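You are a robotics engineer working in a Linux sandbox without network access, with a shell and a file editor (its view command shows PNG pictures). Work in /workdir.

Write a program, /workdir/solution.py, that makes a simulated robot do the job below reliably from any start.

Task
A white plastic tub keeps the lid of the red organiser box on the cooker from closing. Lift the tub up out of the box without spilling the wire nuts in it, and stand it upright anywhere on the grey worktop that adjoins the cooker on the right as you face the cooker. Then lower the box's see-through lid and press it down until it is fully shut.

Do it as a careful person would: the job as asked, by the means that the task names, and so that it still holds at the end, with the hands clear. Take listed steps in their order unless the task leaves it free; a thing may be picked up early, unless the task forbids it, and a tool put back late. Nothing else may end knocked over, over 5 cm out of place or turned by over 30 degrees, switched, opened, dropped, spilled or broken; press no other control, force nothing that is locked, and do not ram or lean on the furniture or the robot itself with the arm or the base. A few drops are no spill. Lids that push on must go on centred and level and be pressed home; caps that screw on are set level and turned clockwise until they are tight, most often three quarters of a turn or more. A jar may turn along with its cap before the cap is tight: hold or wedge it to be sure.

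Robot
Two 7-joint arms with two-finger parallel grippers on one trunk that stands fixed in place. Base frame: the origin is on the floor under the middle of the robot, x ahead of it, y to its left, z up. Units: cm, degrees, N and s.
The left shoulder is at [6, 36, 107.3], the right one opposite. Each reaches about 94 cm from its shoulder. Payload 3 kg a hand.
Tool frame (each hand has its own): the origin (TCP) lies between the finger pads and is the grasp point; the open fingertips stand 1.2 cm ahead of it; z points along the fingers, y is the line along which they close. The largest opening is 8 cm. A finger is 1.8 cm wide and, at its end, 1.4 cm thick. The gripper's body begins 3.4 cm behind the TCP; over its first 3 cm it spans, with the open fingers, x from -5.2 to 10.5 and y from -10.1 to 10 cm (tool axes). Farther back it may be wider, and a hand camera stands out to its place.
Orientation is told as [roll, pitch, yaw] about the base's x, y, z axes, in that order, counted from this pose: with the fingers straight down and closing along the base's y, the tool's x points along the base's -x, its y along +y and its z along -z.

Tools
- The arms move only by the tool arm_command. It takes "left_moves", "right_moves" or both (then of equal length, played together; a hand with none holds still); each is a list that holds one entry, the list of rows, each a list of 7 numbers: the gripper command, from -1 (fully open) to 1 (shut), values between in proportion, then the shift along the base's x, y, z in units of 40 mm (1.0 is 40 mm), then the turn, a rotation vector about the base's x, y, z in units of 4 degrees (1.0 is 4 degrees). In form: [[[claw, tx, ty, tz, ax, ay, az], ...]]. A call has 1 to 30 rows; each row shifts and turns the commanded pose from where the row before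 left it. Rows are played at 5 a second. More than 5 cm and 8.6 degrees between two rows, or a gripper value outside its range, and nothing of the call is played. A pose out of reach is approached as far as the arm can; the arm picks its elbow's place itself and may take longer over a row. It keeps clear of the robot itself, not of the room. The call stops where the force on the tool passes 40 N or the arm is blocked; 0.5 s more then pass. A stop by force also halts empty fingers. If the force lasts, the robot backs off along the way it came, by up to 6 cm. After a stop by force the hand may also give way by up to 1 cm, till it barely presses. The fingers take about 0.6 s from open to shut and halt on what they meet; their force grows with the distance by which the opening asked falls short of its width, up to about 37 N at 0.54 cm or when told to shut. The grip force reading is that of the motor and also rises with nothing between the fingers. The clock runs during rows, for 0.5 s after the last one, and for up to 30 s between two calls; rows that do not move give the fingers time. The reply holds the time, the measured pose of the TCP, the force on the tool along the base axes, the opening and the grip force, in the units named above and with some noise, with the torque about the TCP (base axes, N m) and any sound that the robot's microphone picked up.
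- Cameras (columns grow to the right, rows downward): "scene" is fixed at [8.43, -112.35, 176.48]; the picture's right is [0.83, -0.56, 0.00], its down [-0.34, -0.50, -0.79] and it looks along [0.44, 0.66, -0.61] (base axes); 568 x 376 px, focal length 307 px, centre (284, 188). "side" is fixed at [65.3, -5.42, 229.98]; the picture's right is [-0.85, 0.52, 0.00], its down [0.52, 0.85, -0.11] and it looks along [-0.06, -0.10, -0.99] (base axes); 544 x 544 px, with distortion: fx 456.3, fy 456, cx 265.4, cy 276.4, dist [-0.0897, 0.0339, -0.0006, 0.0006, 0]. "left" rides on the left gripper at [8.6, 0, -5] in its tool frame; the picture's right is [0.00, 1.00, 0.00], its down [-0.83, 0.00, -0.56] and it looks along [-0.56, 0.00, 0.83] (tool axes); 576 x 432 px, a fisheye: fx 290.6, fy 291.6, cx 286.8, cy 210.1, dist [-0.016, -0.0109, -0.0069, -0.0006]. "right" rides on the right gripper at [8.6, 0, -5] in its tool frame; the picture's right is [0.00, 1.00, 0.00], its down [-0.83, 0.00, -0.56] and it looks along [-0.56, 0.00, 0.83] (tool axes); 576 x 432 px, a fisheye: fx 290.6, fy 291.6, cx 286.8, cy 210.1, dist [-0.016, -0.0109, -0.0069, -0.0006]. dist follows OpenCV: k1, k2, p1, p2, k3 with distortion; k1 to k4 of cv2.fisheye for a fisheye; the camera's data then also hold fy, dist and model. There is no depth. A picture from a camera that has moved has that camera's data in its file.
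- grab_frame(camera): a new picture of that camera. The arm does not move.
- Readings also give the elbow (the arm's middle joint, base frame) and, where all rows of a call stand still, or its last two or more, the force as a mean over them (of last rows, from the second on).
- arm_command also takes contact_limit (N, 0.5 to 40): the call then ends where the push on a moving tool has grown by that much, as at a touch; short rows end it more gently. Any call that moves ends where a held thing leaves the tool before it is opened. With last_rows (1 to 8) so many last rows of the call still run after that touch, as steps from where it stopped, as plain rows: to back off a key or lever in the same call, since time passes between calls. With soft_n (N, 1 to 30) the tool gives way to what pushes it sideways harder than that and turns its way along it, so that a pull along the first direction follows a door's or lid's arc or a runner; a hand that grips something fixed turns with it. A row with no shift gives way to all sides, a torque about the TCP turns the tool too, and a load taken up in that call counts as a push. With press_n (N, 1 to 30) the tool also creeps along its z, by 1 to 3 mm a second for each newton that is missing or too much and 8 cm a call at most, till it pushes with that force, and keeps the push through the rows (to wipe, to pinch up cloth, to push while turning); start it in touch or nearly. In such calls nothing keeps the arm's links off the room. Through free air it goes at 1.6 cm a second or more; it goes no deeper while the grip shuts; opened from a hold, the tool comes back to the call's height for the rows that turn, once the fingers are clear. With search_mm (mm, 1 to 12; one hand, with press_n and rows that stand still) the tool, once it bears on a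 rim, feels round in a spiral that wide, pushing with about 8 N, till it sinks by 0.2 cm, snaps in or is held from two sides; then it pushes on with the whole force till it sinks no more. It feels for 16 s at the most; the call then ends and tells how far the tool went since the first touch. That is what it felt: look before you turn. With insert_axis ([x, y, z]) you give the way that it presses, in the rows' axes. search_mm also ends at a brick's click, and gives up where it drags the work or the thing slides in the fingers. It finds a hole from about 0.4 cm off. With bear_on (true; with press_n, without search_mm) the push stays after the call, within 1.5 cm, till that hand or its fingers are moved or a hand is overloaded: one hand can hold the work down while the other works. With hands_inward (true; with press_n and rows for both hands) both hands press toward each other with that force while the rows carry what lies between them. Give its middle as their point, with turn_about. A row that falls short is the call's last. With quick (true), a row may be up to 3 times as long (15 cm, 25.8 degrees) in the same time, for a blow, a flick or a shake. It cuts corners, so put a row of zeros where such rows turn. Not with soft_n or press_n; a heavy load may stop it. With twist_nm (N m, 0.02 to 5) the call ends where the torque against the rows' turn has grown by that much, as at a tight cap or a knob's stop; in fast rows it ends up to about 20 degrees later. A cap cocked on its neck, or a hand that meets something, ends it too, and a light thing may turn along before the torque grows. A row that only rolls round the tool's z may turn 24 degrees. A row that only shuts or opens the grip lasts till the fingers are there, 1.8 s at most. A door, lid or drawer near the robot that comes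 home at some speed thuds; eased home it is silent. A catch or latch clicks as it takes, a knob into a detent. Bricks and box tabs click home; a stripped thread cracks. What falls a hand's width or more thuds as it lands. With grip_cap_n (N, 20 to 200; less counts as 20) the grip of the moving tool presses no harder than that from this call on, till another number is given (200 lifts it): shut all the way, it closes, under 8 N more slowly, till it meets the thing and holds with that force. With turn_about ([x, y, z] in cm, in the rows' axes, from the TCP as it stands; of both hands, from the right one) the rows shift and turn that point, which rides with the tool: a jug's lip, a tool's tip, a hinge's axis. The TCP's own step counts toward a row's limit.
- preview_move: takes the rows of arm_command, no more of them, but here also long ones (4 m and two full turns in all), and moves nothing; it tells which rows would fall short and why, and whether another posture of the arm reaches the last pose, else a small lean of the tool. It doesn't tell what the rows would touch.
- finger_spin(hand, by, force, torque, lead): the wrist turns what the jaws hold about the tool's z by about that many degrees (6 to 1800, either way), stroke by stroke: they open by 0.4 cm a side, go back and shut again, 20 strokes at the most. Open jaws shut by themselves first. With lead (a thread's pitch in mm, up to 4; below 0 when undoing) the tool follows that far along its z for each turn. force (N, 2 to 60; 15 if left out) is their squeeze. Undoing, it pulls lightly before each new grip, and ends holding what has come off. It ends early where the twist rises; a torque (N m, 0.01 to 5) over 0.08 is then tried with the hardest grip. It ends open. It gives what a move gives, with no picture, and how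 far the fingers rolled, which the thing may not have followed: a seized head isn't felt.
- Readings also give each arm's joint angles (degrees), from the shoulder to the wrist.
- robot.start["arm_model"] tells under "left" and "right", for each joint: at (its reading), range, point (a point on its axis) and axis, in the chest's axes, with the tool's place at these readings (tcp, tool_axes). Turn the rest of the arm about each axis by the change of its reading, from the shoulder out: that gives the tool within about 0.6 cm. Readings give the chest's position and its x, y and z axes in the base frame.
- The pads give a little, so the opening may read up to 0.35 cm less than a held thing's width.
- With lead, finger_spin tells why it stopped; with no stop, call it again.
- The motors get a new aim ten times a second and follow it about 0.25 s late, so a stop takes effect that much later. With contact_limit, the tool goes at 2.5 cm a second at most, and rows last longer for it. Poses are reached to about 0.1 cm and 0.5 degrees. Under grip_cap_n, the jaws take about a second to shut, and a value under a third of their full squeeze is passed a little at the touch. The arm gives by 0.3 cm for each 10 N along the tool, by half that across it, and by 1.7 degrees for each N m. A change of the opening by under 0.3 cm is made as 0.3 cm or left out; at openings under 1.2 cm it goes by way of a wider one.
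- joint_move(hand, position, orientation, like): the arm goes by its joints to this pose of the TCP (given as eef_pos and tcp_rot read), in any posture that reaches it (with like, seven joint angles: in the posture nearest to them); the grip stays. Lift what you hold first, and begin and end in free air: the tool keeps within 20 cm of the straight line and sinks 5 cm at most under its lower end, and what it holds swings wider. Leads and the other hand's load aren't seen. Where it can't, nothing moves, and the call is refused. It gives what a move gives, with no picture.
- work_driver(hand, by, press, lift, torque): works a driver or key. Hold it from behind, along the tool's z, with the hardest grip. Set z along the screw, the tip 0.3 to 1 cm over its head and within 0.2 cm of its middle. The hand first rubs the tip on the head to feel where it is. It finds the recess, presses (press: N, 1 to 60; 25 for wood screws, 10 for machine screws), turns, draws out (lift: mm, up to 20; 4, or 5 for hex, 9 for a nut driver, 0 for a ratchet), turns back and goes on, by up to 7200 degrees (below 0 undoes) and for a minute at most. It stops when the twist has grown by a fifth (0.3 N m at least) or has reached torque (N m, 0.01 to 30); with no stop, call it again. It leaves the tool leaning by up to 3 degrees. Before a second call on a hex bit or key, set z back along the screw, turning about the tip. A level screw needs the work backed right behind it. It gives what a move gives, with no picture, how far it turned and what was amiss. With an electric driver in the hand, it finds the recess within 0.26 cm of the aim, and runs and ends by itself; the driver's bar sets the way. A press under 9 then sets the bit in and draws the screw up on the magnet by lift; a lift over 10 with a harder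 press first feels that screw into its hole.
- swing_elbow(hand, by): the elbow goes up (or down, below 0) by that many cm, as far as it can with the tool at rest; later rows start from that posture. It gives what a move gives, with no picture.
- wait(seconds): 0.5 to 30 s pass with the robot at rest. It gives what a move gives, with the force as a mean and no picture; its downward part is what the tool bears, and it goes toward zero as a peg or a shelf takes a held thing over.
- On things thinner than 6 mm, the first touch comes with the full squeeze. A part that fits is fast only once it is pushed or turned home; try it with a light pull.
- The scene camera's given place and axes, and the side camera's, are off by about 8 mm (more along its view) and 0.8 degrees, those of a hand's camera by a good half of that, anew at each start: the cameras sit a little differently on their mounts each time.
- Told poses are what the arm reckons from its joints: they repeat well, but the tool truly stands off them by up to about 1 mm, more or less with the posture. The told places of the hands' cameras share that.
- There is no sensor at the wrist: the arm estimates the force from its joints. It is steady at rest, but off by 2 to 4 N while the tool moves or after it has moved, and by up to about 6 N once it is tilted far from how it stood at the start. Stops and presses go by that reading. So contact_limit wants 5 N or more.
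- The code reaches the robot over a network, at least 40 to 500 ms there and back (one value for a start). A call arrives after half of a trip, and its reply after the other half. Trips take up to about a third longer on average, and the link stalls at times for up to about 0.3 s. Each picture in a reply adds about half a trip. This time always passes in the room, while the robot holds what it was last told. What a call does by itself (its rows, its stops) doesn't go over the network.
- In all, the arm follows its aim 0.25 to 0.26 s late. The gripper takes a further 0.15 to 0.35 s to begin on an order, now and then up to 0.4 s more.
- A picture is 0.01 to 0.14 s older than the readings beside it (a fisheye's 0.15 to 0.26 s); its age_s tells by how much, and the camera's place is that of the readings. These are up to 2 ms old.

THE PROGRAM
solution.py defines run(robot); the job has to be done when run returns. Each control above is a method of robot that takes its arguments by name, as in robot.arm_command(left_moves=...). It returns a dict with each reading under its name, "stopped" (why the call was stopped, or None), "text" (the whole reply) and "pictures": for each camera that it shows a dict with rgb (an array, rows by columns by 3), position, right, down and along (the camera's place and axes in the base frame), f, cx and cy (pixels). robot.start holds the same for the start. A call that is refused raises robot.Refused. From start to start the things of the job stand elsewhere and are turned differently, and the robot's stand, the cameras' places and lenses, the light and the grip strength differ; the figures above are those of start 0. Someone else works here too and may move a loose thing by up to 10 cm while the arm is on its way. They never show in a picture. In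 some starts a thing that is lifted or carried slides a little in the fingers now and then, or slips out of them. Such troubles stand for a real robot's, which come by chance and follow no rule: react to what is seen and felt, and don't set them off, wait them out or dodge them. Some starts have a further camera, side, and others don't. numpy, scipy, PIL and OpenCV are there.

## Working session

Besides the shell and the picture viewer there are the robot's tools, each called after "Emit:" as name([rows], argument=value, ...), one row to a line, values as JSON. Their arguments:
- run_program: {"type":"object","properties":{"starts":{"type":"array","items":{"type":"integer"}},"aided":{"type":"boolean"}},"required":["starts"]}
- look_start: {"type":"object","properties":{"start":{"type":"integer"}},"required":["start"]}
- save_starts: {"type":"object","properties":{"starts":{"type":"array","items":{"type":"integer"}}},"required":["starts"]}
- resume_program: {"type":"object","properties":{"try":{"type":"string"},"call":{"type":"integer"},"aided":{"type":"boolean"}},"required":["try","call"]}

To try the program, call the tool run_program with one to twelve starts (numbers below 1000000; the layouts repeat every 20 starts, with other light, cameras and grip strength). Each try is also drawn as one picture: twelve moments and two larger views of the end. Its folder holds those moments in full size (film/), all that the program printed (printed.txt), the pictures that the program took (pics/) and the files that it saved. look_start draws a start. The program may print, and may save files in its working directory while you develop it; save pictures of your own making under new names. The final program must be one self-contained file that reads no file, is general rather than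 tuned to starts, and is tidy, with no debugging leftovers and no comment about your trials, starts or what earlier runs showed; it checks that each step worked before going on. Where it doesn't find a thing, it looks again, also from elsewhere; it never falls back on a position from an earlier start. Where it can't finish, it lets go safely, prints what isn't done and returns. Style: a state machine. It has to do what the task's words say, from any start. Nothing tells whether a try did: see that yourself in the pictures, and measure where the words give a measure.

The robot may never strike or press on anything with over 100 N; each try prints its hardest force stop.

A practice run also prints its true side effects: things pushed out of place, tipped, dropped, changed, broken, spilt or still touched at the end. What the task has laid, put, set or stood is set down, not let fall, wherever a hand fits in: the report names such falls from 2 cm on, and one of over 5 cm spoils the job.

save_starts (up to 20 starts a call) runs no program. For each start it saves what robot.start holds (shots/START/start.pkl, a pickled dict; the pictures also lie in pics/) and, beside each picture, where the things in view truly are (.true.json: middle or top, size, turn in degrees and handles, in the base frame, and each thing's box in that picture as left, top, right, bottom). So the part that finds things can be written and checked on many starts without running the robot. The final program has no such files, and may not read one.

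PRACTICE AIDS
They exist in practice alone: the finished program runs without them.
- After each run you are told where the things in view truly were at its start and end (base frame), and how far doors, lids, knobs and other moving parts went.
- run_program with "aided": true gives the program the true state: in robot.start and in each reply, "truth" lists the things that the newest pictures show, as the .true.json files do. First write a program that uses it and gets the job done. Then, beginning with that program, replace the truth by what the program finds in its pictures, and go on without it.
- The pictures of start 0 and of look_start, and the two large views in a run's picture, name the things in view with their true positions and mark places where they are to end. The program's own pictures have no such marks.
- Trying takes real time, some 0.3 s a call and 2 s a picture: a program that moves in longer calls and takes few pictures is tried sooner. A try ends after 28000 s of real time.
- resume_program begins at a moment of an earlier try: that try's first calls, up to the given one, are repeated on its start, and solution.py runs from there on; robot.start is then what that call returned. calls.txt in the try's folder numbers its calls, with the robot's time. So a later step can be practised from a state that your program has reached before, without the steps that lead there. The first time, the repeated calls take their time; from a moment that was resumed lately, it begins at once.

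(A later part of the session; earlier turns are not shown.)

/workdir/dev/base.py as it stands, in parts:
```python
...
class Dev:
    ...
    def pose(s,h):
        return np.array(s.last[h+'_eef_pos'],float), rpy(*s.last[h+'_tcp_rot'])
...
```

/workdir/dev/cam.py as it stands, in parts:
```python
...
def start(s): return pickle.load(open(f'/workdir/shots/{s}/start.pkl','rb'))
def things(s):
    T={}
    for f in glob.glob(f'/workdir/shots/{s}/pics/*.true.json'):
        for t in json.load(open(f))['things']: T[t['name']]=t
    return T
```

Emit:
run_program(starts=[20,22,24,25,28,31,32,35], aided=true)

```text
start 20: the program ran to its end; ended at 41 s after 15 calls; force stops 0; side effects: none; picture: runs/004_start20/film.png
truly, at the start (base frame, cm): empty mixing cup middle [63.0, 20.0, 97.2], turned 0.0 degrees; right worktop top [88.0, -55.0, 92.2], turned 0.0 degrees; screw organiser lid middle [77.2, 20.0, 110.0], turned to 72.0 degrees (shut 0.0, open 100.0)
truly, at the end (base frame, cm): empty mixing cup middle [71.0, -20.9, 96.2], turned 1.0 degrees; right worktop top [88.0, -55.0, 92.2], turned 0.0 degrees; screw organiser lid middle [77.2, 20.0, 110.0], turned to 72.0 degrees (shut 0.0, open 100.0); wire nut middle [69.7, -19.7, 93.8], turned 1.0 degrees; wire nut middle [69.7, -22.1, 93.8], turned 1.0 degrees; wire nut middle [72.1, -19.7, 93.8], turned 1.0 degrees; wire nut middle [72.2, -22.1, 93.8], turned 1.0 degrees; wire nut middle [65.4, 5.6, 94.4], turned -94.0 degrees; wire nut middle [60.9, 5.5, 94.4], turned -93.0 degrees; cabinet knob middle [72.7, 6.0, 94.5], turned -88.0 degrees; cabinet knob middle [77.1, 6.0, 94.5], turned -85.0 degrees; cabinet knob middle [72.9, 10.1, 94.5], turned -87.0 degrees; wire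 nut middle [65.1, 10.4, 94.4], turned -93.0 degrees; wire nut middle [60.7, 10.5, 94.4], turned -95.0 degrees; cabinet knob middle [77.2, 10.5, 94.5], turned -89.0 degrees; range oven dial middle [55.0, 4.3, 85.2], turned to 0.0 degrees (shut 0.0, open 260.0)
truly, parts that move: screw organiser lid turns from 0 (shut) to 100 (open) degrees: 72 at the start, 72 to 72 on the way, 72 at the end; range front right knob turns from 180 (shut) to 0 (open) degrees: 180 at the start, 180 to 180 on the way, 180 at the end; range oven dial turns from 0 (shut) to 260 (open) degrees: 0 at the start, 0 to 0 on the way, 0 at the end; near base cabinet drawer slides from 0 (shut) to 360 (open) mm: 0 at the start, 0 to 0 on the way, 0 at the end
park 3.5 [34.91, 44.93, 134.96] Fz 0.0 w 8.01 gf 0.1 cup ([63.0, 20.0, 97.2], 0) box []  
pre 11.5 [58.74, 20.03, 106.72] Fz 0.0 w 3.61 gf 0.0 cup ([63.0, 20.0, 97.2], 0) box [68.7, 20.0, 95.2]  
at 15.8 [58.87, 20.01, 99.85] Fz -0.5 w 3.61 gf 0.0 cup ([63.0, 20.0, 97.2], 0) box [68.7, 20.0, 95.2]  
shut 19.0 [58.87, 20.0, 99.86] Fz -0.5 w 0.47 gf 16.5 cup ([62.9, 20.1, 97.3], 1) box [68.7, 20.0, 95.2]  
up 21.2 [58.8, 19.96, 106.76] Fz -1.0 w 0.47 gf 17.3 cup ([62.9, 20.0, 104.1], 1) box [68.7, 20.0, 95.2]  
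carry 23.2 [58.8, 11.55, 106.81] Fz -1.2 w 0.47 gf 16.1 cup ([62.9, 11.7, 104.2], 1) box [68.7, 20.0, 95.2]  
carry 25.2 [58.8, 3.01, 106.77] Fz -1.2 w 0.47 gf 15.9 cup ([62.9, 3.1, 104.2], 1) box []  
carry 27.1 [58.78, -5.49, 106.87] Fz -0.1 w 0.47 gf 16.1 cup ([62.9, -5.4, 104.3], 1) box []  
over 30.9 [66.86, -20.95, 101.28] Fz -1.5 w 0.47 gf 16.5 cup ([70.9, -20.9, 98.7], 1) box []  
down 36.0 [66.83, -20.98, 98.86] Fz -0.6 w 0.47 gf 16.5 cup ([70.9, -20.9, 96.3], 1) box [] stopped in row 21 (right hand): the force on the tool changed by as much as was asked; the commanded pose now lies on the row's line, as far along as  
open 38.1 [66.83, -20.98, 98.87] Fz -0.7 w 3.17 gf 0.1 cup ([71.0, -20.9, 96.2], 0) box []  
off 40.7 [66.8, -20.96, 108.85] Fz 0.4 w 3.17 gf 0.0 cup ([71.0, -20.9, 96.2], 0) box []

start 22: the program ran to its end; ended at 40 s after 15 calls; force stops 0; side effects: none; picture: runs/004_start22/film.png
truly, at the start (base frame, cm): empty mixing cup middle [63.0, 15.0, 97.2], turned 0.0 degrees; right worktop top [88.0, -60.0, 92.2], turned 0.0 degrees; screw organiser lid middle [77.2, 15.0, 110.0], turned to 72.0 degrees (shut 0.0, open 100.0)
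truly, at the end (base frame, cm): empty mixing cup middle [70.9, -25.8, 96.2], turned 2.0 degrees; right worktop top [88.0, -60.0, 92.2], turned 0.0 degrees; screw organiser lid middle [77.2, 15.0, 110.0], turned to 72.0 degrees (shut 0.0, open 100.0); wire nut middle [69.6, -24.7, 93.8], turned 2.0 degrees; wire nut middle [72.1, -27.0, 93.8], turned 2.0 degrees; wire nut middle [72.0, -24.6, 93.8], turned 3.0 degrees; cabinet knob middle [72.7, 1.0, 94.5], turned -88.0 degrees; cabinet knob middle [77.1, 1.0, 94.5], turned -85.0 degrees; cabinet knob middle [72.9, 5.1, 94.5], turned -87.0 degrees; wire nut middle [65.1, 5.4, 94.4], turned -93.0 degrees; cabinet knob middle [77.2, 5.5, 94.5], turned -89.0 degrees; range oven dial middle [55.0, -0.7, 85.2], turned to 0.0 degrees (shut 0.0, open 260.0); near base cabinet drawer middle [81.2, -39.8, 77.2], slid to 0.0 (shut 0.0, open 36.0); old hinge middle [75.2, 13.0, 93.7], turned -93.0 degrees; screw organiser middle [68.7, 15.0, 95.2], turned -90.0 degrees
truly, parts that move: screw organiser lid turns from 0 (shut) to 100 (open) degrees: 72 at the start, 72 to 72 on the way, 72 at the end; range front right knob turns from 180 (shut) to 0 (open) degrees: 180 at the start, 180 to 180 on the way, 180 at the end; range back right knob turns from 180 (shut) to 0 (open) degrees: 180 at the start, 180 to 180 on the way, 180 at the end; range oven dial turns from 0 (shut) to 260 (open) degrees: 0 at the start, 0 to 0 on the way, 0 at the end; near base cabinet drawer slides from 0 (shut) to 360 (open) mm: 0 at the start, 0 to 0 on the way, 0 at the end
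park 3.1 [35.1, 45.01, 134.95] Fz -0.7 w 8.0 gf 0.0 cup ([63.0, 15.0, 97.2], 0) box []  
pre 10.8 [58.7, 14.99, 106.83] Fz -1.2 w 3.59 gf 0.2 cup ([63.0, 15.0, 97.2], 0) box [68.7, 15.0, 95.2]  
at 15.1 [58.84, 15.02, 99.82] Fz 0.6 w 3.59 gf 0.1 cup ([63.0, 15.0, 97.2], 0) box [68.7, 15.0, 95.2]  
shut 18.3 [58.83, 15.02, 99.83] Fz 0.5 w 0.47 gf 16.3 cup ([63.0, 15.1, 97.3], 1) box [68.7, 15.0, 95.2]  
up 20.4 [58.88, 15.06, 106.88] Fz 0.0 w 0.47 gf 16.5 cup ([63.0, 15.1, 104.3], 1) box [68.7, 15.0, 95.2]  
carry 22.4 [58.77, 6.48, 106.77] Fz -1.5 w 0.47 gf 16.5 cup ([62.9, 6.5, 104.2], 1) box [68.7, 15.0, 95.2]  
carry 24.5 [58.85, -2.07, 106.8] Fz -1.3 w 0.47 gf 16.0 cup ([63.0, -2.0, 104.3], 1) box [68.7, 15.0, 95.2]  
carry 26.5 [58.84, -10.5, 106.83] Fz -0.8 w 0.47 gf 16.3 cup ([63.0, -10.4, 104.2], 1) box [68.7, 15.0, 95.2]  
over 30.2 [66.71, -25.93, 101.37] Fz -1.0 w 0.47 gf 16.8 cup ([70.9, -25.9, 98.8], 1) box []  
down 35.0 [66.68, -25.93, 98.8] Fz 0.4 w 0.47 gf 16.7 cup ([70.8, -25.8, 96.3], 1) box [] stopped in row 20 (right hand): the force on the tool changed by as much as was asked; the commanded pose now lies on the row's line, as far along as  
open 37.2 [66.68, -25.92, 98.8] Fz 0.2 w 3.17 gf 0.1 cup ([70.9, -25.8, 96.2], 0) box []  
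off 39.8 [66.72, -26.0, 108.83] Fz -0.8 w 3.17 gf 0.2 cup ([70.9, -25.8, 96.2], 0) box []

start 24: the program ran to its end; ended at 41 s after 15 calls; force stops 0; side effects: none; picture: runs/004_start24/film.png
truly, at the start (base frame, cm): empty mixing cup middle [59.0, 20.0, 97.2], turned 0.0 degrees; right worktop top [88.0, -55.0, 92.2], turned 0.0 degrees; screw organiser lid middle [73.2, 20.0, 110.0], turned to 71.9 degrees (shut 0.0, open 100.0)
truly, at the end (base frame, cm): empty mixing cup middle [71.0, -21.0, 96.2], turned 1.0 degrees; right worktop top [88.0, -55.0, 92.2], turned 0.0 degrees; screw organiser lid middle [73.2, 20.0, 110.0], turned to 71.9 degrees (shut 0.0, open 100.0); wire nut middle [69.8, -19.9, 93.8], turned 1.0 degrees; wire nut middle [69.8, -22.3, 93.8], turned 1.0 degrees; wire nut middle [72.2, -19.8, 93.8], turned 0.0 degrees; wire nut middle [72.2, -22.2, 93.8], turned 1.0 degrees; cabinet knob middle [68.7, 6.0, 94.5], turned -88.0 degrees; cabinet knob middle [73.1, 6.0, 94.5], turned -85.0 degrees; cabinet knob middle [68.9, 10.1, 94.5], turned -87.0 degrees; cabinet knob middle [73.2, 10.5, 94.5], turned -89.0 degrees; range oven dial middle [55.0, 4.3, 85.2], turned to 0.0 degrees (shut 0.0, open 260.0); near base cabinet drawer middle [81.2, -34.8, 77.2], slid to 0.0 (shut 0.0, open 36.0); old hinge middle [71.2, 18.0, 93.7], turned -93.0 degrees; screw organiser middle [64.7, 20.0, 95.2], turned -90.0 degrees
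truly, parts that move: screw organiser lid turns from 0 (shut) to 100 (open) degrees: 71.9 at the start, 71.9 to 71.9 on the way, 71.9 at the end; near base cabinet drawer slides from 0 (shut) to 360 (open) mm: 0 at the start, 0 to 0 on the way, 0 at the end; range oven dial turns from 0 (shut) to 260 (open) degrees: 0 at the start, 0 to 0 on the way, 0 at the end
park 3.0 [34.95, 44.92, 135.0] Fz -0.4 w 8.0 gf 0.0 cup ([59.0, 20.0, 97.2], 0) box []  
pre 10.8 [54.75, 19.93, 106.73] Fz 0.9 w 3.61 gf 0.0 cup ([59.0, 20.0, 97.2], 0) box [64.7, 20.0, 95.2]  
at 15.0 [54.82, 20.04, 99.83] Fz 1.0 w 3.61 gf 0.1 cup ([59.0, 20.0, 97.2], 0) box [64.7, 20.0, 95.2]  
shut 18.7 [54.83, 20.03, 99.83] Fz 1.0 w 0.46 gf 18.9 cup ([59.0, 20.1, 97.2], 0) box [64.7, 20.0, 95.2]  
up 20.8 [54.81, 20.04, 106.89] Fz 0.8 w 0.46 gf 19.2 cup ([59.0, 20.1, 104.3], 0) box [64.7, 20.0, 95.2]  
carry 22.7 [54.82, 11.5, 106.78] Fz -0.3 w 0.46 gf 19.4 cup ([59.0, 11.5, 104.2], 1) box [64.7, 20.0, 95.2]  
carry 24.6 [54.85, 2.93, 106.79] Fz -0.7 w 0.46 gf 19.5 cup ([59.0, 3.0, 104.2], 1) box [64.7, 20.0, 95.2]  
carry 26.5 [54.77, -5.43, 106.81] Fz -0.8 w 0.46 gf 18.7 cup ([59.0, -5.4, 104.3], 1) box [64.7, 20.0, 95.2]  
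over 30.4 [66.78, -20.99, 101.31] Fz 1.1 w 0.46 gf 18.7 cup ([71.0, -21.0, 98.8], 1) box [64.7, 20.0, 95.2]  
down 35.6 [66.84, -21.06, 98.81] Fz 0.5 w 0.46 gf 19.1 cup ([71.0, -21.0, 96.2], 0) box [64.7, 20.0, 95.2] stopped in row 23 (right hand): the force on the tool changed by as much as was asked; the commanded pose now lies on the row's line, as far along as  
open 37.8 [66.84, -21.06, 98.81] Fz 0.4 w 3.17 gf 0.0 cup ([71.0, -21.0, 96.2], 0) box [64.7, 20.0, 95.2]  
off 40.2 [66.77, -20.97, 108.77] Fz 0.9 w 3.17 gf 0.1 cup ([71.0, -21.0, 96.2], 0) box [64.7, 20.0, 95.2]

start 25: the program ran to its end; ended at 41 s after 15 calls; force stops 0; side effects: none; picture: runs/004_start25/film.png
truly, at the start (base frame, cm): empty mixing cup middle [63.0, 20.0, 97.2], turned 0.0 degrees; right worktop top [88.0, -55.0, 92.2], turned 0.0 degrees; screw organiser lid middle [77.2, 20.0, 110.0], turned to 72.0 degrees (shut 0.0, open 100.0)
truly, at the end (base frame, cm): empty mixing cup middle [71.0, -21.0, 96.2], turned 1.0 degrees; right worktop top [88.0, -55.0, 92.2], turned 0.0 degrees; screw organiser lid middle [77.2, 20.0, 110.0], turned to 72.0 degrees (shut 0.0, open 100.0); wire nut middle [69.8, -19.8, 93.8], turned 0.0 degrees; wire nut middle [72.2, -19.8, 93.8], turned 1.0 degrees; wire nut middle [72.2, -22.2, 93.8], turned 1.0 degrees; wire nut middle [65.4, 5.6, 94.4], turned -94.0 degrees; wire nut middle [60.9, 5.5, 94.4], turned -93.0 degrees; cabinet knob middle [72.7, 6.0, 94.5], turned -88.0 degrees; cabinet knob middle [77.1, 6.0, 94.5], turned -85.0 degrees; cabinet knob middle [72.9, 10.1, 94.5], turned -87.0 degrees; wire nut middle [65.1, 10.4, 94.4], turned -93.0 degrees; wire nut middle [60.7, 10.5, 94.4], turned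 -95.0 degrees; cabinet knob middle [77.2, 10.5, 94.5], turned -89.0 degrees; range oven dial middle [55.0, 4.3, 85.2], turned to 0.0 degrees (shut 0.0, open 260.0); near base cabinet drawer middle [81.2, -34.8, 77.2], slid to 0.0 (shut 0.0, open 36.0)
truly, parts that move: screw organiser lid turns from 0 (shut) to 100 (open) degrees: 72 at the start, 72 to 72 on the way, 72 at the end; range front right knob turns from 180 (shut) to 0 (open) degrees: 180 at the start, 180 to 180 on the way, 180 at the end; range oven dial turns from 0 (shut) to 260 (open) degrees: 0 at the start, 0 to 0 on the way, 0 at the end; near base cabinet drawer slides from 0 (shut) to 360 (open) mm: 0 at the start, 0 to 0 on the way, 0 at the end
park 2.5 [35.03, 45.05, 134.96] Fz 0.4 w 8.0 gf 0.1 cup ([63.0, 20.0, 97.2], 0) box []  
pre 10.5 [58.73, 19.93, 106.8] Fz 0.8 w 3.55 gf 0.1 cup ([63.0, 20.0, 97.2], 0) box [68.7, 20.0, 95.2]  
at 15.0 [58.77, 20.06, 99.78] Fz 1.7 w 3.55 gf 0.0 cup ([63.0, 20.0, 97.2], 0) box [68.7, 20.0, 95.2]  
shut 18.6 [58.77, 20.07, 99.81] Fz 1.5 w 0.46 gf 17.4 cup ([62.9, 20.1, 97.2], 0) box [68.8, 20.0, 95.2]  
up 20.8 [58.86, 20.0, 106.83] Fz -0.6 w 0.46 gf 17.2 cup ([63.0, 20.1, 104.3], 1) box [68.8, 20.0, 95.2]  
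carry 22.8 [58.73, 11.43, 106.84] Fz 0.0 w 0.46 gf 17.5 cup ([62.9, 11.5, 104.3], 1) box [68.8, 20.0, 95.2]  
carry 24.8 [58.85, 3.02, 106.75] Fz -0.7 w 0.46 gf 17.5 cup ([63.0, 3.1, 104.2], 1) box [68.8, 20.0, 95.2]  
carry 26.8 [58.76, -5.53, 106.87] Fz -0.3 w 0.46 gf 17.3 cup ([62.9, -5.5, 104.3], 1) box [68.8, 20.0, 95.2]  
over 30.6 [66.88, -21.01, 101.24] Fz -0.9 w 0.46 gf 17.4 cup ([71.0, -21.0, 98.7], 1) box []  
down 35.4 [66.84, -21.02, 98.84] Fz 1.0 w 0.46 gf 17.3 cup ([71.0, -21.0, 96.3], 1) box [] stopped in row 20 (right hand): the force on the tool changed by as much as was asked; the commanded pose now lies on the row's line, as far along as  
open 37.6 [66.84, -21.02, 98.84] Fz 0.4 w 3.17 gf 0.1 cup ([71.0, -21.0, 96.2], 0) box []  
off 40.2 [66.83, -20.96, 108.86] Fz -0.9 w 3.17 gf 0.0 cup ([71.0, -21.0, 96.2], 0) box []

start 28: the program ran to its end; ended at 38 s after 15 calls; force stops 0; side effects: none; picture: runs/004_start28/film.png
truly, at the start (base frame, cm): empty mixing cup middle [59.2, 20.0, 97.2], turned 0.0 degrees; right worktop top [88.0, -55.0, 92.2], turned 0.0 degrees; screw organiser lid middle [73.4, 20.0, 110.0], turned to 71.9 degrees (shut 0.0, open 100.0)
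truly, at the end (base frame, cm): empty mixing cup middle [71.0, -20.9, 96.2], turned 1.0 degrees; right worktop top [88.0, -55.0, 92.2], turned 0.0 degrees; screw organiser lid middle [73.4, 20.0, 110.0], turned to 71.9 degrees (shut 0.0, open 100.0); wire nut middle [69.8, -19.7, 93.8], turned 1.0 degrees; wire nut middle [69.8, -22.1, 93.8], turned 1.0 degrees; wire nut middle [72.2, -19.7, 93.8], turned 1.0 degrees; wire nut middle [72.2, -22.1, 93.8], turned 1.0 degrees; cabinet knob middle [68.9, 6.0, 94.5], turned -88.0 degrees; cabinet knob middle [73.3, 6.0, 94.5], turned -85.0 degrees; cabinet knob middle [69.1, 10.1, 94.5], turned -87.0 degrees; cabinet knob middle [73.4, 10.5, 94.5], turned -89.0 degrees; range oven dial middle [55.0, 4.3, 85.2], turned to 0.0 degrees (shut 0.0, open 260.0); near base cabinet drawer middle [81.2, -34.8, 77.2], slid to 0.0 (shut 0.0, open 36.0); old hinge middle [71.4, 18.0, 93.7], turned -93.0 degrees; screw organiser middle [64.9, 20.0, 95.2], turned -90.0 degrees
truly, parts that move: screw organiser lid turns from 0 (shut) to 100 (open) degrees: 71.9 at the start, 71.9 to 71.9 on the way, 71.9 at the end; near base cabinet drawer slides from 0 (shut) to 360 (open) mm: 0 at the start, 0 to 0 on the way, 0 at the end; range oven dial turns from 0 (shut) to 260 (open) degrees: 0 at the start, 0 to 0 on the way, 0 at the end
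park 2.8 [34.91, 45.03, 134.98] Fz 1.9 w 8.0 gf 0.0 cup ([59.2, 20.0, 97.2], 0) box []  
pre 10.2 [55.03, 19.93, 106.77] Fz -2.2 w 3.65 gf 0.0 cup ([59.2, 20.0, 97.2], 0) box [64.9, 20.0, 95.2]  
at 14.2 [55.04, 20.01, 99.84] Fz -1.5 w 3.65 gf 0.0 cup ([59.2, 20.0, 97.2], 0) box [64.9, 20.0, 95.2]  
shut 17.5 [55.03, 20.0, 99.85] Fz -1.5 w 0.47 gf 19.4 cup ([59.2, 20.0, 97.2], 0) box [64.9, 20.0, 95.2]  
up 19.5 [54.98, 20.0, 106.81] Fz -0.9 w 0.47 gf 19.6 cup ([59.1, 20.1, 104.2], 1) box [64.9, 20.0, 95.2]  
carry 21.3 [55.04, 11.47, 106.75] Fz 0.8 w 0.47 gf 19.8 cup ([59.2, 11.5, 104.1], 1) box [64.9, 20.0, 95.2]  
carry 23.1 [54.96, 3.08, 106.85] Fz -3.1 w 0.47 gf 20.0 cup ([59.1, 3.1, 104.3], 1) box [64.9, 20.0, 95.2]  
carry 24.9 [55.01, -5.54, 106.78] Fz -3.3 w 0.47 gf 19.6 cup ([59.2, -5.5, 104.2], 1) box [64.9, 20.0, 95.2]  
over 28.8 [66.8, -20.89, 101.33] Fz -2.7 w 0.47 gf 19.7 cup ([71.0, -20.9, 98.8], 1) box []  
down 33.4 [66.81, -20.98, 98.84] Fz -0.7 w 0.47 gf 19.6 cup ([71.0, -20.9, 96.3], 1) box [] stopped in row 20 (right hand): the force on the tool changed by as much as was asked; the commanded pose now lies on the row's line, as far along as  
open 35.4 [66.81, -20.98, 98.84] Fz -1.0 w 3.17 gf 0.0 cup ([71.0, -20.9, 96.2], 0) box []  
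off 37.8 [66.78, -20.89, 108.81] Fz -0.8 w 3.17 gf 0.0 cup ([71.0, -20.9, 96.2], 0) box []

start 31: the program ran to its end; ended at 40 s after 15 calls; force stops 0; side effects: none; picture: runs/004_start31/film.png
truly, at the start (base frame, cm): empty mixing cup middle [63.0, 20.0, 97.2], turned 0.0 degrees; right worktop top [88.0, -55.0, 92.2], turned 0.0 degrees; screw organiser lid middle [77.2, 20.0, 110.0], turned to 72.0 degrees (shut 0.0, open 100.0)
truly, at the end (base frame, cm): empty mixing cup middle [71.1, -21.0, 96.2], turned 0.0 degrees; right worktop top [88.0, -55.0, 92.2], turned 0.0 degrees; screw organiser lid middle [77.2, 20.0, 110.0], turned to 72.0 degrees (shut 0.0, open 100.0); wire nut middle [69.9, -22.3, 93.8], turned 0.0 degrees; wire nut middle [69.9, -19.8, 93.8], turned 1.0 degrees; wire nut middle [72.5, -19.9, 93.8], turned 1.0 degrees; wire nut middle [72.5, -22.3, 93.8], turned 1.0 degrees; cabinet knob middle [72.7, 6.0, 94.5], turned -88.0 degrees; cabinet knob middle [77.1, 6.0, 94.5], turned -85.0 degrees; cabinet knob middle [72.9, 10.1, 94.5], turned -87.0 degrees; wire nut middle [65.1, 10.4, 94.4], turned -93.0 degrees; cabinet knob middle [77.2, 10.5, 94.5], turned -89.0 degrees; range oven dial middle [55.0, 4.3, 85.2], turned to 0.0 degrees (shut 0.0, open 260.0); near base cabinet drawer middle [81.2, -34.8, 77.2], slid to 0.0 (shut 0.0, open 36.0); old hinge middle [75.2, 18.0, 93.7], turned -93.0 degrees; screw organiser middle [68.7, 20.0, 95.2], turned -90.0 degrees
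truly, parts that move: screw organiser lid turns from 0 (shut) to 100 (open) degrees: 72 at the start, 72 to 72 on the way, 72 at the end; range front right knob turns from 180 (shut) to 0 (open) degrees: 180 at the start, 180 to 180 on the way, 180 at the end; range oven dial turns from 0 (shut) to 260 (open) degrees: 0 at the start, 0 to 0 on the way, 0 at the end; near base cabinet drawer slides from 0 (shut) to 360 (open) mm: 0 at the start, 0 to 0 on the way, 0 at the end
park 3.0 [34.97, 44.97, 134.98] Fz 0.2 w 8.01 gf 0.0 cup ([63.0, 20.0, 97.2], 0) box []  
pre 10.8 [58.83, 20.07, 106.72] Fz 1.4 w 3.6 gf 0.0 cup ([63.0, 20.0, 97.2], 0) box [68.7, 20.0, 95.2]  
at 14.9 [58.87, 19.99, 99.84] Fz 2.6 w 3.6 gf 0.2 cup ([63.0, 20.0, 97.2], 0) box [68.7, 20.0, 95.2]  
shut 18.4 [58.88, 19.98, 99.83] Fz 2.6 w 0.45 gf 21.0 cup ([63.1, 20.0, 97.3], 1) box [68.7, 20.0, 95.2]  
up 20.5 [58.77, 20.01, 106.84] Fz -1.4 w 0.45 gf 21.1 cup ([63.0, 20.0, 104.3], 1) box [68.7, 20.0, 95.2]  
carry 22.5 [58.79, 11.47, 106.83] Fz 0.3 w 0.45 gf 20.9 cup ([63.0, 11.5, 104.3], 1) box [68.7, 20.0, 95.2]  
carry 24.4 [58.77, 3.06, 106.78] Fz 1.6 w 0.45 gf 20.5 cup ([63.0, 3.0, 104.2], 0) box []  
carry 26.3 [58.85, -5.53, 106.72] Fz 0.7 w 0.45 gf 21.3 cup ([63.1, -5.5, 104.2], 1) box []  
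over 30.0 [66.82, -21.01, 101.29] Fz 0.7 w 0.45 gf 21.3 cup ([71.0, -21.0, 98.8], 1) box []  
down 34.8 [66.83, -21.03, 98.83] Fz 2.3 w 0.45 gf 21.5 cup ([71.1, -21.0, 96.3], 1) box [] stopped in row 21 (right hand): the force on the tool changed by as much as was asked; the commanded pose now lies on the row's line, as far along as  
open 36.9 [66.83, -21.02, 98.83] Fz 2.0 w 3.18 gf 0.1 cup ([71.1, -21.0, 96.2], 0) box []  
off 39.4 [66.83, -21.0, 108.8] Fz 2.5 w 3.18 gf 0.1 cup ([71.1, -21.0, 96.2], 0) box []

start 32: the program ran to its end; ended at 36 s after 14 calls; force stops 0; side effects: none; picture: runs/004_start32/film.png
truly, at the start (base frame, cm): empty mixing cup middle [60.1, 10.0, 97.2], turned 0.0 degrees; right worktop top [88.0, -65.0, 92.2], turned 0.0 degrees; screw organiser lid middle [74.3, 10.0, 110.0], turned to 71.9 degrees (shut 0.0, open 100.0)
truly, at the end (base frame, cm): empty mixing cup middle [71.0, -31.0, 96.2], turned 1.0 degrees; right worktop top [88.0, -65.0, 92.2], turned 0.0 degrees; screw organiser lid middle [74.3, 10.0, 110.0], turned to 71.9 degrees (shut 0.0, open 100.0); wire nut middle [69.9, -32.2, 93.8], turned 1.0 degrees; wire nut middle [69.8, -29.8, 93.8], turned 1.0 degrees; wire nut middle [72.2, -32.1, 93.8], turned 1.0 degrees; wire nut middle [72.2, -29.7, 93.8], turned 1.0 degrees; cabinet knob middle [69.8, -4.0, 94.5], turned -88.0 degrees; wire nut middle [62.5, -4.4, 94.4], turned -94.0 degrees; cabinet knob middle [74.2, -4.0, 94.5], turned -85.0 degrees; wire nut middle [58.0, -4.5, 94.4], turned -93.0 degrees; cabinet knob middle [70.0, 0.1, 94.5], turned -87.0 degrees; cabinet knob middle [74.3, 0.5, 94.5], turned -89.0 degrees; wire nut middle [57.8, 0.5, 94.4], turned -95.0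 degrees; range oven dial middle [55.0, -5.7, 85.2], turned to 0.0 degrees (shut 0.0, open 260.0); near base cabinet drawer middle [81.2, -44.8, 77.2], slid to 0.0 (shut 0.0, open 36.0)
truly, parts that move: screw organiser lid turns from 0 (shut) to 100 (open) degrees: 71.9 at the start, 71.9 to 71.9 on the way, 71.9 at the end; range front right knob turns from 180 (shut) to 0 (open) degrees: 180 at the start, 180 to 180 on the way, 180 at the end; range oven dial turns from 0 (shut) to 260 (open) degrees: 0 at the start, 0 to 0 on the way, 0 at the end; near base cabinet drawer slides from 0 (shut) to 360 (open) mm: 0 at the start, 0 to 0 on the way, 0 at the end
park 3.2 [35.0, 44.94, 134.92] Fz -1.0 w 8.01 gf 0.0 cup ([60.1, 10.0, 97.2], 0) box []  
pre 9.5 [55.97, 10.07, 106.84] Fz -0.1 w 3.61 gf 0.1 cup ([60.1, 10.0, 97.2], 0) box [65.8, 10.0, 95.2]  
at 13.4 [55.93, 9.97, 99.84] Fz -0.6 w 3.61 gf 0.0 cup ([60.1, 10.0, 97.2], 0) box [65.8, 10.0, 95.2]  
shut 15.8 [55.92, 9.97, 99.85] Fz -0.3 w 0.47 gf 21.0 cup ([60.1, 10.0, 97.2], 0) box [65.9, 10.0, 95.2]  
up 17.7 [55.87, 10.0, 106.77] Fz -1.7 w 0.47 gf 21.3 cup ([60.0, 10.0, 104.2], 1) box [65.9, 10.0, 95.2]  
carry 19.5 [55.98, 1.47, 106.85] Fz -0.6 w 0.47 gf 21.3 cup ([60.1, 1.5, 104.3], 1) box [65.9, 10.0, 95.2]  
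carry 21.3 [55.93, -7.0, 106.78] Fz -1.7 w 0.47 gf 21.1 cup ([60.1, -7.0, 104.2], 1) box []  
carry 23.0 [55.92, -15.51, 106.77] Fz -1.7 w 0.47 gf 21.5 cup ([60.1, -15.5, 104.2], 0) box []  
over 26.8 [66.85, -31.05, 101.32] Fz -1.1 w 0.47 gf 21.3 cup ([71.0, -31.0, 98.7], 1) box []  
down 31.5 [66.88, -31.06, 98.82] Fz 0.1 w 0.47 gf 21.9 cup ([71.0, -31.0, 96.3], 1) box [] stopped in row 21 (right hand): the force on the tool changed by as much as was asked; the commanded pose now lies on the row's line, as far along as  
open 33.5 [66.87, -31.07, 98.82] Fz -0.4 w 3.17 gf 0.2 cup ([71.0, -31.0, 96.2], 0) box []  
off 35.8 [66.84, -31.04, 108.86] Fz -1.6 w 3.17 gf 0.1 cup ([71.0, -31.0, 96.2], 0) box []

start 35: the program ran to its end; ended at 41 s after 15 calls; force stops 0; side effects: none; picture: runs/004_start35/film.png
truly, at the start (base frame, cm): empty mixing cup middle [63.0, 20.0, 97.2], turned 0.0 degrees; right worktop top [88.0, -55.0, 92.2], turned 0.0 degrees; screw organiser lid middle [77.2, 20.0, 110.0], turned to 72.0 degrees (shut 0.0, open 100.0)
truly, at the end (base frame, cm): empty mixing cup middle [71.0, -21.0, 96.2], turned 2.0 degrees; right worktop top [88.0, -55.0, 92.2], turned 0.0 degrees; screw organiser lid middle [77.2, 20.0, 110.0], turned to 72.0 degrees (shut 0.0, open 100.0); wire nut middle [69.8, -19.8, 93.8], turned 2.0 degrees; wire nut middle [72.2, -19.7, 93.8], turned 2.0 degrees; wire nut middle [72.3, -22.1, 93.8], turned 2.0 degrees; cabinet knob middle [72.7, 6.0, 94.5], turned -88.0 degrees; cabinet knob middle [77.1, 6.0, 94.5], turned -85.0 degrees; cabinet knob middle [72.9, 10.1, 94.5], turned -87.0 degrees; wire nut middle [65.1, 10.4, 94.4], turned -93.0 degrees; cabinet knob middle [77.2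, 10.5, 94.5], turned -89.0 degrees; range oven dial middle [55.0, 4.3, 85.2], turned to 0.0 degrees (shut 0.0, open 260.0); near base cabinet drawer middle [81.2, -34.8, 77.2], slid to 0.0 (shut 0.0, open 36.0); old hinge middle [75.2, 18.0, 93.7], turned -93.0 degrees; screw organiser middle [68.7, 20.0, 95.2], turned -90.0 degrees
truly, parts that move: screw organiser lid turns from 0 (shut) to 100 (open) degrees: 72 at the start, 72 to 72 on the way, 72 at the end; range front right knob turns from 180 (shut) to 0 (open) degrees: 180 at the start, 180 to 180 on the way, 180 at the end; range oven dial turns from 0 (shut) to 260 (open) degrees: 0 at the start, 0 to 0 on the way, 0 at the end; near base cabinet drawer slides from 0 (shut) to 360 (open) mm: 0 at the start, 0 to 0 on the way, 0 at the end
park 3.5 [34.97, 45.03, 135.01] Fz 0.0 w 8.01 gf 0.1 cup ([63.0, 20.0, 97.2], 0) box []  
pre 11.3 [58.76, 19.97, 106.7] Fz 0.5 w 3.59 gf 0.0 cup ([63.0, 20.0, 97.2], 0) box [68.7, 20.0, 95.2]  
at 15.6 [58.81, 20.09, 99.83] Fz 1.8 w 3.59 gf 0.0 cup ([63.0, 20.0, 97.2], 0) box [68.7, 20.0, 95.2]  
shut 18.7 [58.81, 20.08, 99.83] Fz 1.8 w 0.46 gf 25.5 cup ([63.0, 20.1, 97.3], 1) box [68.7, 20.0, 95.2]  
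up 20.9 [58.82, 20.03, 106.78] Fz -0.3 w 0.46 gf 25.5 cup ([63.0, 20.1, 104.2], 1) box [68.7, 20.0, 95.2]  
carry 22.8 [58.85, 11.53, 106.89] Fz 0.6 w 0.46 gf 26.0 cup ([63.0, 11.6, 104.3], 1) box [68.7, 20.0, 95.2]  
carry 24.7 [58.78, 2.93, 106.76] Fz 1.3 w 0.46 gf 25.2 cup ([63.0, 3.0, 104.2], 1) box [68.7, 20.0, 95.2]  
carry 26.7 [58.74, -5.51, 106.82] Fz -0.4 w 0.46 gf 26.2 cup ([62.9, -5.5, 104.2], 1) box [68.7, 20.0, 95.2]  
over 30.4 [66.85, -21.0, 101.34] Fz -0.2 w 0.46 gf 26.3 cup ([71.0, -21.0, 98.8], 1) box []  
down 35.5 [66.82, -20.99, 98.85] Fz 0.4 w 0.46 gf 25.7 cup ([71.0, -21.0, 96.3], 1) box [] stopped in row 22 (right hand): the force on the tool changed by as much as was asked; the commanded pose now lies on the row's line, as far along as  
open 37.6 [66.83, -20.99, 98.85] Fz -0.3 w 3.17 gf 0.0 cup ([71.0, -21.0, 96.2], 0) box []  
off 40.2 [66.83, -21.0, 108.87] Fz 1.0 w 3.17 gf 0.1 cup ([71.0, -21.0, 96.2], 0) box []
```

```bash
cd /workdir/dev; cat > p_head.py <<'EOF'
"""Take the tub out of the organiser box, stand it on the worktop and press the lid shut.

Units are cm, degrees and N, in the robot's base frame. The box, its lid, the tub and the
worktop are found in the hand cameras' pictures; only their shapes are known beforehand.
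"""
from dataclasses import dataclass, replace

import cv2
import numpy as np
from scipy import ndimage
from scipy.optimize import least_squares
from scipy.spatial.transform import Rotation

UP = np.array([0.0, 0.0, 1.0])

# Shapes of the things.
BOX_DEPTH, BOX_WIDTH, BOX_HEIGHT, BOX_CORNER, BOX_FLOOR = 24.5, 36.0, 5.0, 1.2, 0.5
HINGE_BACK, HINGE_RISE = 12.4, 0.5
LID_LENGTH, LID_SKIN, TAB_LENGTH, TAB_WIDTH = 24.5, 0.4, 2.0, 8.0
TUB_RIM, TUB_FOOT, TUB_HEIGHT = 4.3, 3.5, 8.0


def unit(vector):
    return vector / np.linalg.norm(vector, axis=-1, keepdims=True)


def heading(degrees):
    """Level unit vectors at these angles from the base's x."""
    angle = np.radians(degrees)
    return np.stack([np.cos(angle), np.sin(angle), np.zeros_like(angle)], axis=-1)


def turn(axis, degrees):
    return Rotation.from_rotvec(np.radians(degrees) * np.asarray(axis, float)).as_matrix()


# ---------------------------------------------------------------------------------- seeing

class View:
    """A hand camera's picture, white-balanced, with its fisheye model."""

    def __init__(self, picture):
        rgb = np.asarray(picture["rgb"], np.float32)
        whiteness = rgb.min(axis=2)
        bright = (whiteness >= np.percentile(whiteness, 75)) & (rgb.max(axis=2) < 254)
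        white = np.median(rgb[bright], axis=0) if bright.any() else np.full(3, 255.0)
        self.rgb = (rgb / np.maximum(white, 1.0)).astype(np.float32)
        self.origin = np.array(picture["position"], float)
        self.axes = np.array([picture["right"], picture["down"], picture["along"]], float)
        self.focal = np.array([picture["f"], picture.get("fy", picture["f"])], float)
        self.centre = np.array([picture["cx"], picture["cy"]], float)
        self.bend = np.append(np.asarray(picture.get("dist", np.zeros(4)), float)[3::-1], 1.0)

    def pixels(self, points):
        local = (points - self.origin) @ self.axes.T
        across = np.linalg.norm(local[..., :2], axis=-1) + 1e-9
        angle = np.minimum(np.arctan2(across, local[..., 2]), 1.35)
        stretch = angle * np.polyval(self.bend, angle ** 2) / across
        return local[..., :2] * stretch[..., None] * self.focal + self.centre

    def rays(self, pixels):
        flat = (pixels - self.centre) / self.focal
        bent = np.linalg.norm(flat, axis=-1) + 1e-9
        angle = bent
        for _ in range(8):
            angle = bent / np.polyval(self.bend, np.minimum(angle, 1.35) ** 2)
        local = np.concatenate([flat * (np.sin(angle) / bent)[..., None], np.cos(angle)[..., None]], -1)
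        return local @ self.axes

    def on_level(self, pixels, height):
        """Where these pixels' rays meet a level plane."""
        rays = self.rays(pixels)
        return self.origin + rays * ((height - self.origin[2]) / np.minimum(rays[..., 2:], -1e-3))

    def shows(self, points):
        """Which points lie in the picture, clear of its dark corners and of the gripper's body."""
        pixels = self.pixels(points)
        rows, columns = self.rgb.shape[:2]
        flat = (pixels - self.centre) / self.focal
        inside = np.all((pixels > 3) & (pixels < [columns - 4, rows - 4]), axis=-1)
        above_body = flat[..., 1] < 0.6 - 0.22 * flat[..., 0] ** 2
        return inside & above_body & (np.linalg.norm(flat, axis=-1) < 0.97)

    @staticmethod
    def read(channel, pixels):
        """A channel's values at a two-dimensional array of pixel places."""
        return cv2.remap(channel, pixels.astype(np.float32), None, cv2.INTER_LINEAR,
                         borderMode=cv2.BORDER_REPLICATE)

    def redness(self):
        red, green, blue = np.moveaxis(cv2.GaussianBlur(self.rgb, (0, 0), 0.8), 2, 0)
        return (red - green - np.maximum(green - blue, 0)) / (red + green + 0.1)


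@dataclass
class Box:
    """The organiser: the middle of its open top, the way from front to hinge, the lid's angle."""
    top: np.ndarray
    yaw: float
    lid: float = None

    @property
    def back(self):
        return heading(self.yaw)

    @property
    def left(self):
        return heading(self.yaw + 90.0)

    @property
    def hinge(self):
        return self.top + HINGE_BACK * self.back + HINGE_RISE * UP

    def lid_axes(self, angle):
        """Rows: outward from the hinge, along the hinge, out of the lid's upper face."""
        return np.array([-self.back, self.left, UP]) @ turn(self.left, angle).T

    def on_lid(self, angle, points):
        return self.hinge + np.asarray(points, float) @ self.lid_axes(angle)

    def local(self, points):
        return (points - self.top) @ np.array([self.back, self.left, UP]).T

    def outline(self):
        """Points round the rounded corners, at the top and at the foot."""
        ring = heading(np.arange(7.5, 360.0, 15.0))
        ring = BOX_CORNER * ring + np.sign(ring) * (np.array([BOX_DEPTH, BOX_WIDTH, 0]) / 2 - BOX_CORNER)
        ring = self.top + ring @ np.array([self.back, self.left, UP])
        return np.vstack([ring, ring - BOX_HEIGHT * UP])


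def red_patches(view):
    """The convex outlines, as rays, of the largest red patches in a picture."""
    mask = cv2.morphologyEx((view.redness() > 0.3).astype(np.uint8), cv2.MORPH_OPEN, np.ones((2, 2), np.uint8))
    joined = cv2.dilate(mask, np.ones((3, 3), np.uint8))
    count, labels, stats, _ = cv2.connectedComponentsWithStats(joined)
    largest = sorted(range(1, count), key=lambda label: -stats[label, cv2.CC_STAT_AREA])[:3]
    red = view.redness() > 0.3
    for label in largest:
        if stats[label, cv2.CC_STAT_AREA] > 600:
            patch = red & (labels == label)
            rows, columns = np.nonzero(patch & ~ndimage.binary_erosion(patch))
            yield np.stack([columns, rows], axis=1).astype(float)


def fit_box(view, edge):
    """Fits the box's silhouette to a patch's edge pixels; returns the box and the misfit in pixels."""
    rays = view.rays(edge)
    forward = unit(rays.mean(axis=0))
    sideways = unit(np.cross(forward, view.axes[1]))
    directions = heading(np.arange(0.0, 360.0, 5.0))[:, :2] @ np.array([sideways, np.cross(forward, sideways)])

    def extents(vectors):
        return (vectors @ directions.T / (vectors @ forward)[:, None]).max(axis=0) * view.focal[0]

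    seen = extents(rays)

    def misfit(pose):
        return extents(Box(pose[:3], pose[3]).outline() - view.origin) - seen

    drop = 50.0
    flat = view.on_level(edge, view.origin[2] - drop) - view.origin
    middle, sides, angle = cv2.minAreaRect(flat[:, :2].astype(np.float32))
    scale = np.sqrt(BOX_DEPTH * BOX_WIDTH / max(sides[0] * sides[1], 1.0))
    yaw = (angle + (90.0 if sides[0] > sides[1] else 0.0) + 90.0) % 180.0 - 90.0
    guess = np.append(view.origin + scale * np.array([*middle, -drop]), yaw)
    fit = least_squares(misfit, guess, loss="soft_l1", f_scale=1.0)
    return Box(fit.x[:3], fit.x[3]), float(np.percentile(np.abs(fit.fun), 80))


def find_box(view):
    fits = [fit_box(view, edge) for edge in red_patches(view)]
    return min(fits, key=lambda fit: fit[1]) if fits else None
EOF
cat > t1.py <<'EOF'
from cam import start, things
from p_head import *
import time,pickle
E={'left':[],'right':[]}
for s in range(20):
    d=start(s); c=np.array(things(s)['empty mixing cup']['centre'])+[5.7,0,0.5]; line=f'{s:2d}'
    for h in E:
        t=time.time(); b,e=find_box(View(d['pictures'][h])); E[h].append([*(b.top-c),b.yaw,e]); line+=f'  {np.round(b.top-c,2)} {b.yaw:5.1f} {e:.2f}'
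    if s<6: print(line,round(time.time()-t,2))
for h in E: print(h,np.mean(E[h],0).round(2),np.std(E[h],0).round(2),np.abs(E[h]).max(0).round(2))
for run in ('002_start0','003_start0'):
  for t,c,r in pickle.load(open(f'../runs/{run}/log.pkl','rb')):
    if c in E:
        f=find_box(View(r['pictures'][c]))
        print(c,t,f and ((f[0].top-[68.7,20,97.7]).round(2),round(f[0].yaw,1),round(f[1],2)),end=' | ')
EOF
python3 t1.py | sed 's/np.float64//g; s/array//g'
```

```text
 0  [ 1.84 -0.11 -3.23]   0.1 1.52  [ 1.98  1.97 -2.45]  -0.1 1.15 0.04
 1  [ 0.77  0.17 -1.55]  -0.8 1.35  [ 1.6   1.48 -1.93]   0.7 1.04 0.04
 2  [ 1.68 -0.24 -2.06]  -0.8 1.38  [ 0.83  1.61 -1.05]  -0.5 1.35 0.03
 3  [ 1.71 -0.03 -2.27]  -0.1 1.39  [ 1.53  2.41 -2.19]   0.6 1.15 0.04
 4  [ 1.08  0.32 -2.34]  -0.0 1.71  [ 2.39  1.73 -2.61]  -0.1 1.45 0.03
 5  [ 0.71 -0.07 -1.6 ]   0.1 1.45  [ 2.38  1.04 -3.26]  -0.3 1.52 0.04
left [ 1.55 -0.16 -2.17 -0.17  1.63] [0.51 0.47 0.46 0.31 0.16] [2.42 1.02 3.23 0.84 1.93]
right [ 2.04  1.31 -2.19 -0.08  1.27] [0.59 0.38 0.67 0.41 0.25] [3.48 2.41 3.34 0.84 1.67]
right wt (([ 2.61,  3.61, -2.67]), (-0.0), 0.92) | left a (([ 0.94, -0.19, -2.01]), (0.2), 1.39) | left b (([ 0.8, -0.3, -1.4]), (0.3), 10.79) | left c (([ 0.86, -0.24, -1.3 ]), (0.2), 6.28) | left d (([ 1.57, -0.18, -0.9 ]), (0.2), 3.49) | left e (([ 2.3 , -0.3 , -0.22]), (-0.1), 7.96) | left f (([ 0.65, -0.23, -2.31]), (0.0), 1.17) | right g (([ 0.46,  2.3 , -2.42]), (-1.5), 1.96) | right h (([-0.18,  1.65, -0.73]), (-0.3), 2.26) | right pre (([ 3.08,  6.19, -1.26]), (-2.5), 32.08) | right at (([  4.  , 106.9 , -26.05]), (-5.8), 8.48) | right shut (([  7.38, 104.6 , -65.86]), (-6.0), 9.52) | right up (([ 2.58,  5.96, -2.67]), (6.2), 39.76) | right over (([18.38, 61.67, -7.71]), (-5.5), 5.92) | right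 down (([17.52, 50.28, -6.15]), (-6.7), 5.88) | right open (([11.42, 33.94, -6.21]), (46.1), 7.22) | right off (([ 0.97,  2.86, -1.28]), (-3.3), 3.15) | left behind (([11.59,  0.27, -6.51]), (-4.9), 33.22) | left 60 (([ 4.97, -0.01, -2.62]), (-1.2), 13.82) | left 40 (([ 1.09, -0.33, -1.24]), (0.5), 2.83) | left 20 (([ 1.04, -0.21, -1.26]), (0.2), 24.47) | left pp (([ 0.89, -0.17, -1.35]), (0.1), 69.52) | left touch (([  81.94,   31.52, -145.09]), (-20.7), 8.01) | left end (([ 20.  , -49.04, -79.3 ]), (6.7), 19.39) | 
```

```bash
cd /workdir/dev; cat > t2.py <<'EOF'
from cam import start, things
import p_head as P
from p_head import *
import pickle
D=[]
def add(pic,c):
    v=View(pic); e=max(red_patches(v),key=len); rays=v.rays(e); f=unit(rays.mean(0)); sd=unit(np.cross(f,v.axes[1]))
    dirs=heading(np.arange(0,360,5.))[:,:2]@np.array([sd,np.cross(f,sd)])
    D.append((v,c,f,dirs,(rays@dirs.T/(rays@f)[:,None]).max(0)))
for s in range(20):
    d=start(s); c=np.array(things(s)['empty mixing cup']['centre'])+[5.7,0,0.5]
    for h in ('left','right'): add(d['pictures'][h],c)
for t,c,r in pickle.load(open(f'../runs/002_start0/log.pkl','rb')):
    if t in('a','f','wt','h','d'): add(r['pictures'][c],np.array([68.7,20,97.7]))
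def res(p,data=False):
    P.BOX_DEPTH,P.BOX_WIDTH,P.BOX_HEIGHT,P.BOX_CORNER=p[:4]; out=[];pri=[]
    for i,(v,c,f,dirs,seen) in enumerate(D):
        e=p[7+6*i:13+6*i]
        o=Box(c+[p[4],0,p[5]],0.).outline(); n=len(o)//2
        o[n:,:2]=o[n:,:2]-p[6]*np.sign(o[n:,:2]-c[:2])
        w=(o-v.origin-e[:3])@Rotation.from_rotvec(np.radians(e[3:])).as_matrix()
        out.append(((w@dirs.T/(w@f)[:,None]).max(0)-seen)*290); pri.append(e/[.3,.3,.3,.3,.3,.3]*1.5)
    return (np.array(out),np.array(pri)) if data else np.r_[np.ravel(out),np.ravel(pri)]
from scipy.sparse import lil_matrix
n=len(D); S=lil_matrix((n*78,7+6*n)); S[:n*72,:7]=1
for i in range(n): S[i*72:i*72+72,7+6*i:13+6*i]=1; S[n*72+6*i:n*72+6*i+6,7+6*i:13+6*i]=1
r=least_squares(res,np.r_[24,35,5,1.2,0,0,0,np.zeros(6*n)],jac_sparsity=S,loss='soft_l1',max_nfev=60)
print(r.x[:7].round(2)); o,pr=res(r.x,True); print(np.abs(o).mean(1).round(2)); print((pr*.2).std(0).round(2),(pr*.2).mean(0).round(2)); print(o[:40].mean(0).round(1))
EOF
python3 t2.py
```

```text
[23.25 35.43  3.98  0.91  0.31 -0.7   0.18]
[0.25 0.29 0.33 0.41 0.3  0.33 0.18 0.34 0.31 0.26 0.28 0.32 0.27 0.39
 0.28 0.33 0.29 0.23 0.27 0.4  0.28 0.47 0.3  0.35 0.27 0.26 0.25 0.36
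 0.25 0.31 0.31 0.31 0.28 0.34 0.29 0.37 0.35 0.32 0.3  0.35 0.33 0.31
 0.69 0.18 1.12]
[0.31 0.25 0.36 0.27 0.17 0.2 ] [ 0.03 -0.01 -0.01  0.07 -0.03  0.1 ]
[ 0.3  0.2  0.  -0.  -0.  -0.  -0.1 -0.1 -0.2 -0.1 -0.2 -0.2 -0.1 -0.
  0.1  0.2  0.3  0.2 -0.1  0.3  0.6  0.8  0.9  0.7  0.2 -0.1 -0.2 -0.3
 -0.3 -0.3 -0.2 -0.1 -0.1 -0.1 -0.1 -0.1 -0.  -0.2 -0.2  0.   0.   0.
  0.3  0.3  0.4  0.4  0.3  0.2  0.2  0.1  0.1  0.  -0.  -0.3 -0.4 -0.2
 -0.2 -0.2 -0.2 -0.1 -0.1  0.   0.1  0.2  0.1  0.1  0.1  0.1  0.  -0.1
 -0.3  0.1]
```

```bash
cd /workdir/dev; python3 - <<'EOF'
import re
s=open('t2.py').read()
s=s.replace("o[n:,:2]=o[n:,:2]-p[6]*np.sign(o[n:,:2]-c[:2])","pass").replace("-seen)*290)","-seen)*290-p[6])").replace("('a','f','wt','h','d')","('a','f','wt','h','g')").replace("; print(o[:40].mean(0).round(1))","")
exec(s)
EOF
python3 -c "
import cv2,pickle,numpy as np
L={t:r['pictures'][c] for t,c,r in pickle.load(open('../runs/002_start0/log.pkl','rb')) if c in('left','right')}
M={t:r['pictures'][c] for t,c,r in pickle.load(open('../runs/003_start0/log.pkl','rb')) if c in('left','right')}
a=cv2.resize(L['d']['rgb'][50:170,70:330,::-1],None,fx=3,fy=3,interpolation=cv2.INTER_CUBIC)
b=cv2.resize(M['end']['rgb'][90:210,70:330,::-1],None,fx=3,fy=3,interpolation=cv2.INTER_CUBIC)
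c=cv2.resize(M['touch']['rgb'][170:290,10:270,::-1],None,fx=3,fy=3,interpolation=cv2.INTER_CUBIC)
d=cv2.resize(M['20']['rgb'][190:310,10:270,::-1],None,fx=3,fy=3,interpolation=cv2.INTER_CUBIC)
cv2.imwrite('../v/z.png',np.vstack([np.hstack([a,b]),np.hstack([c,d])]))"
```

```text
[24.49 36.7   4.19  1.54  0.37 -0.56  3.04]
[0.17 0.24 0.31 0.36 0.25 0.37 0.2  0.31 0.32 0.23 0.21 0.3  0.21 0.38
 0.24 0.29 0.33 0.3  0.23 0.41 0.22 0.42 0.26 0.28 0.24 0.21 0.17 0.38
 0.19 0.27 0.28 0.29 0.24 0.26 0.31 0.34 0.37 0.31 0.33 0.32 0.35 0.29
 0.15 1.3  1.37]
[0.38 0.27 0.4  0.28 0.19 0.25] [ 0.05 -0.01  0.01 -0.02  0.07  0.14]
```

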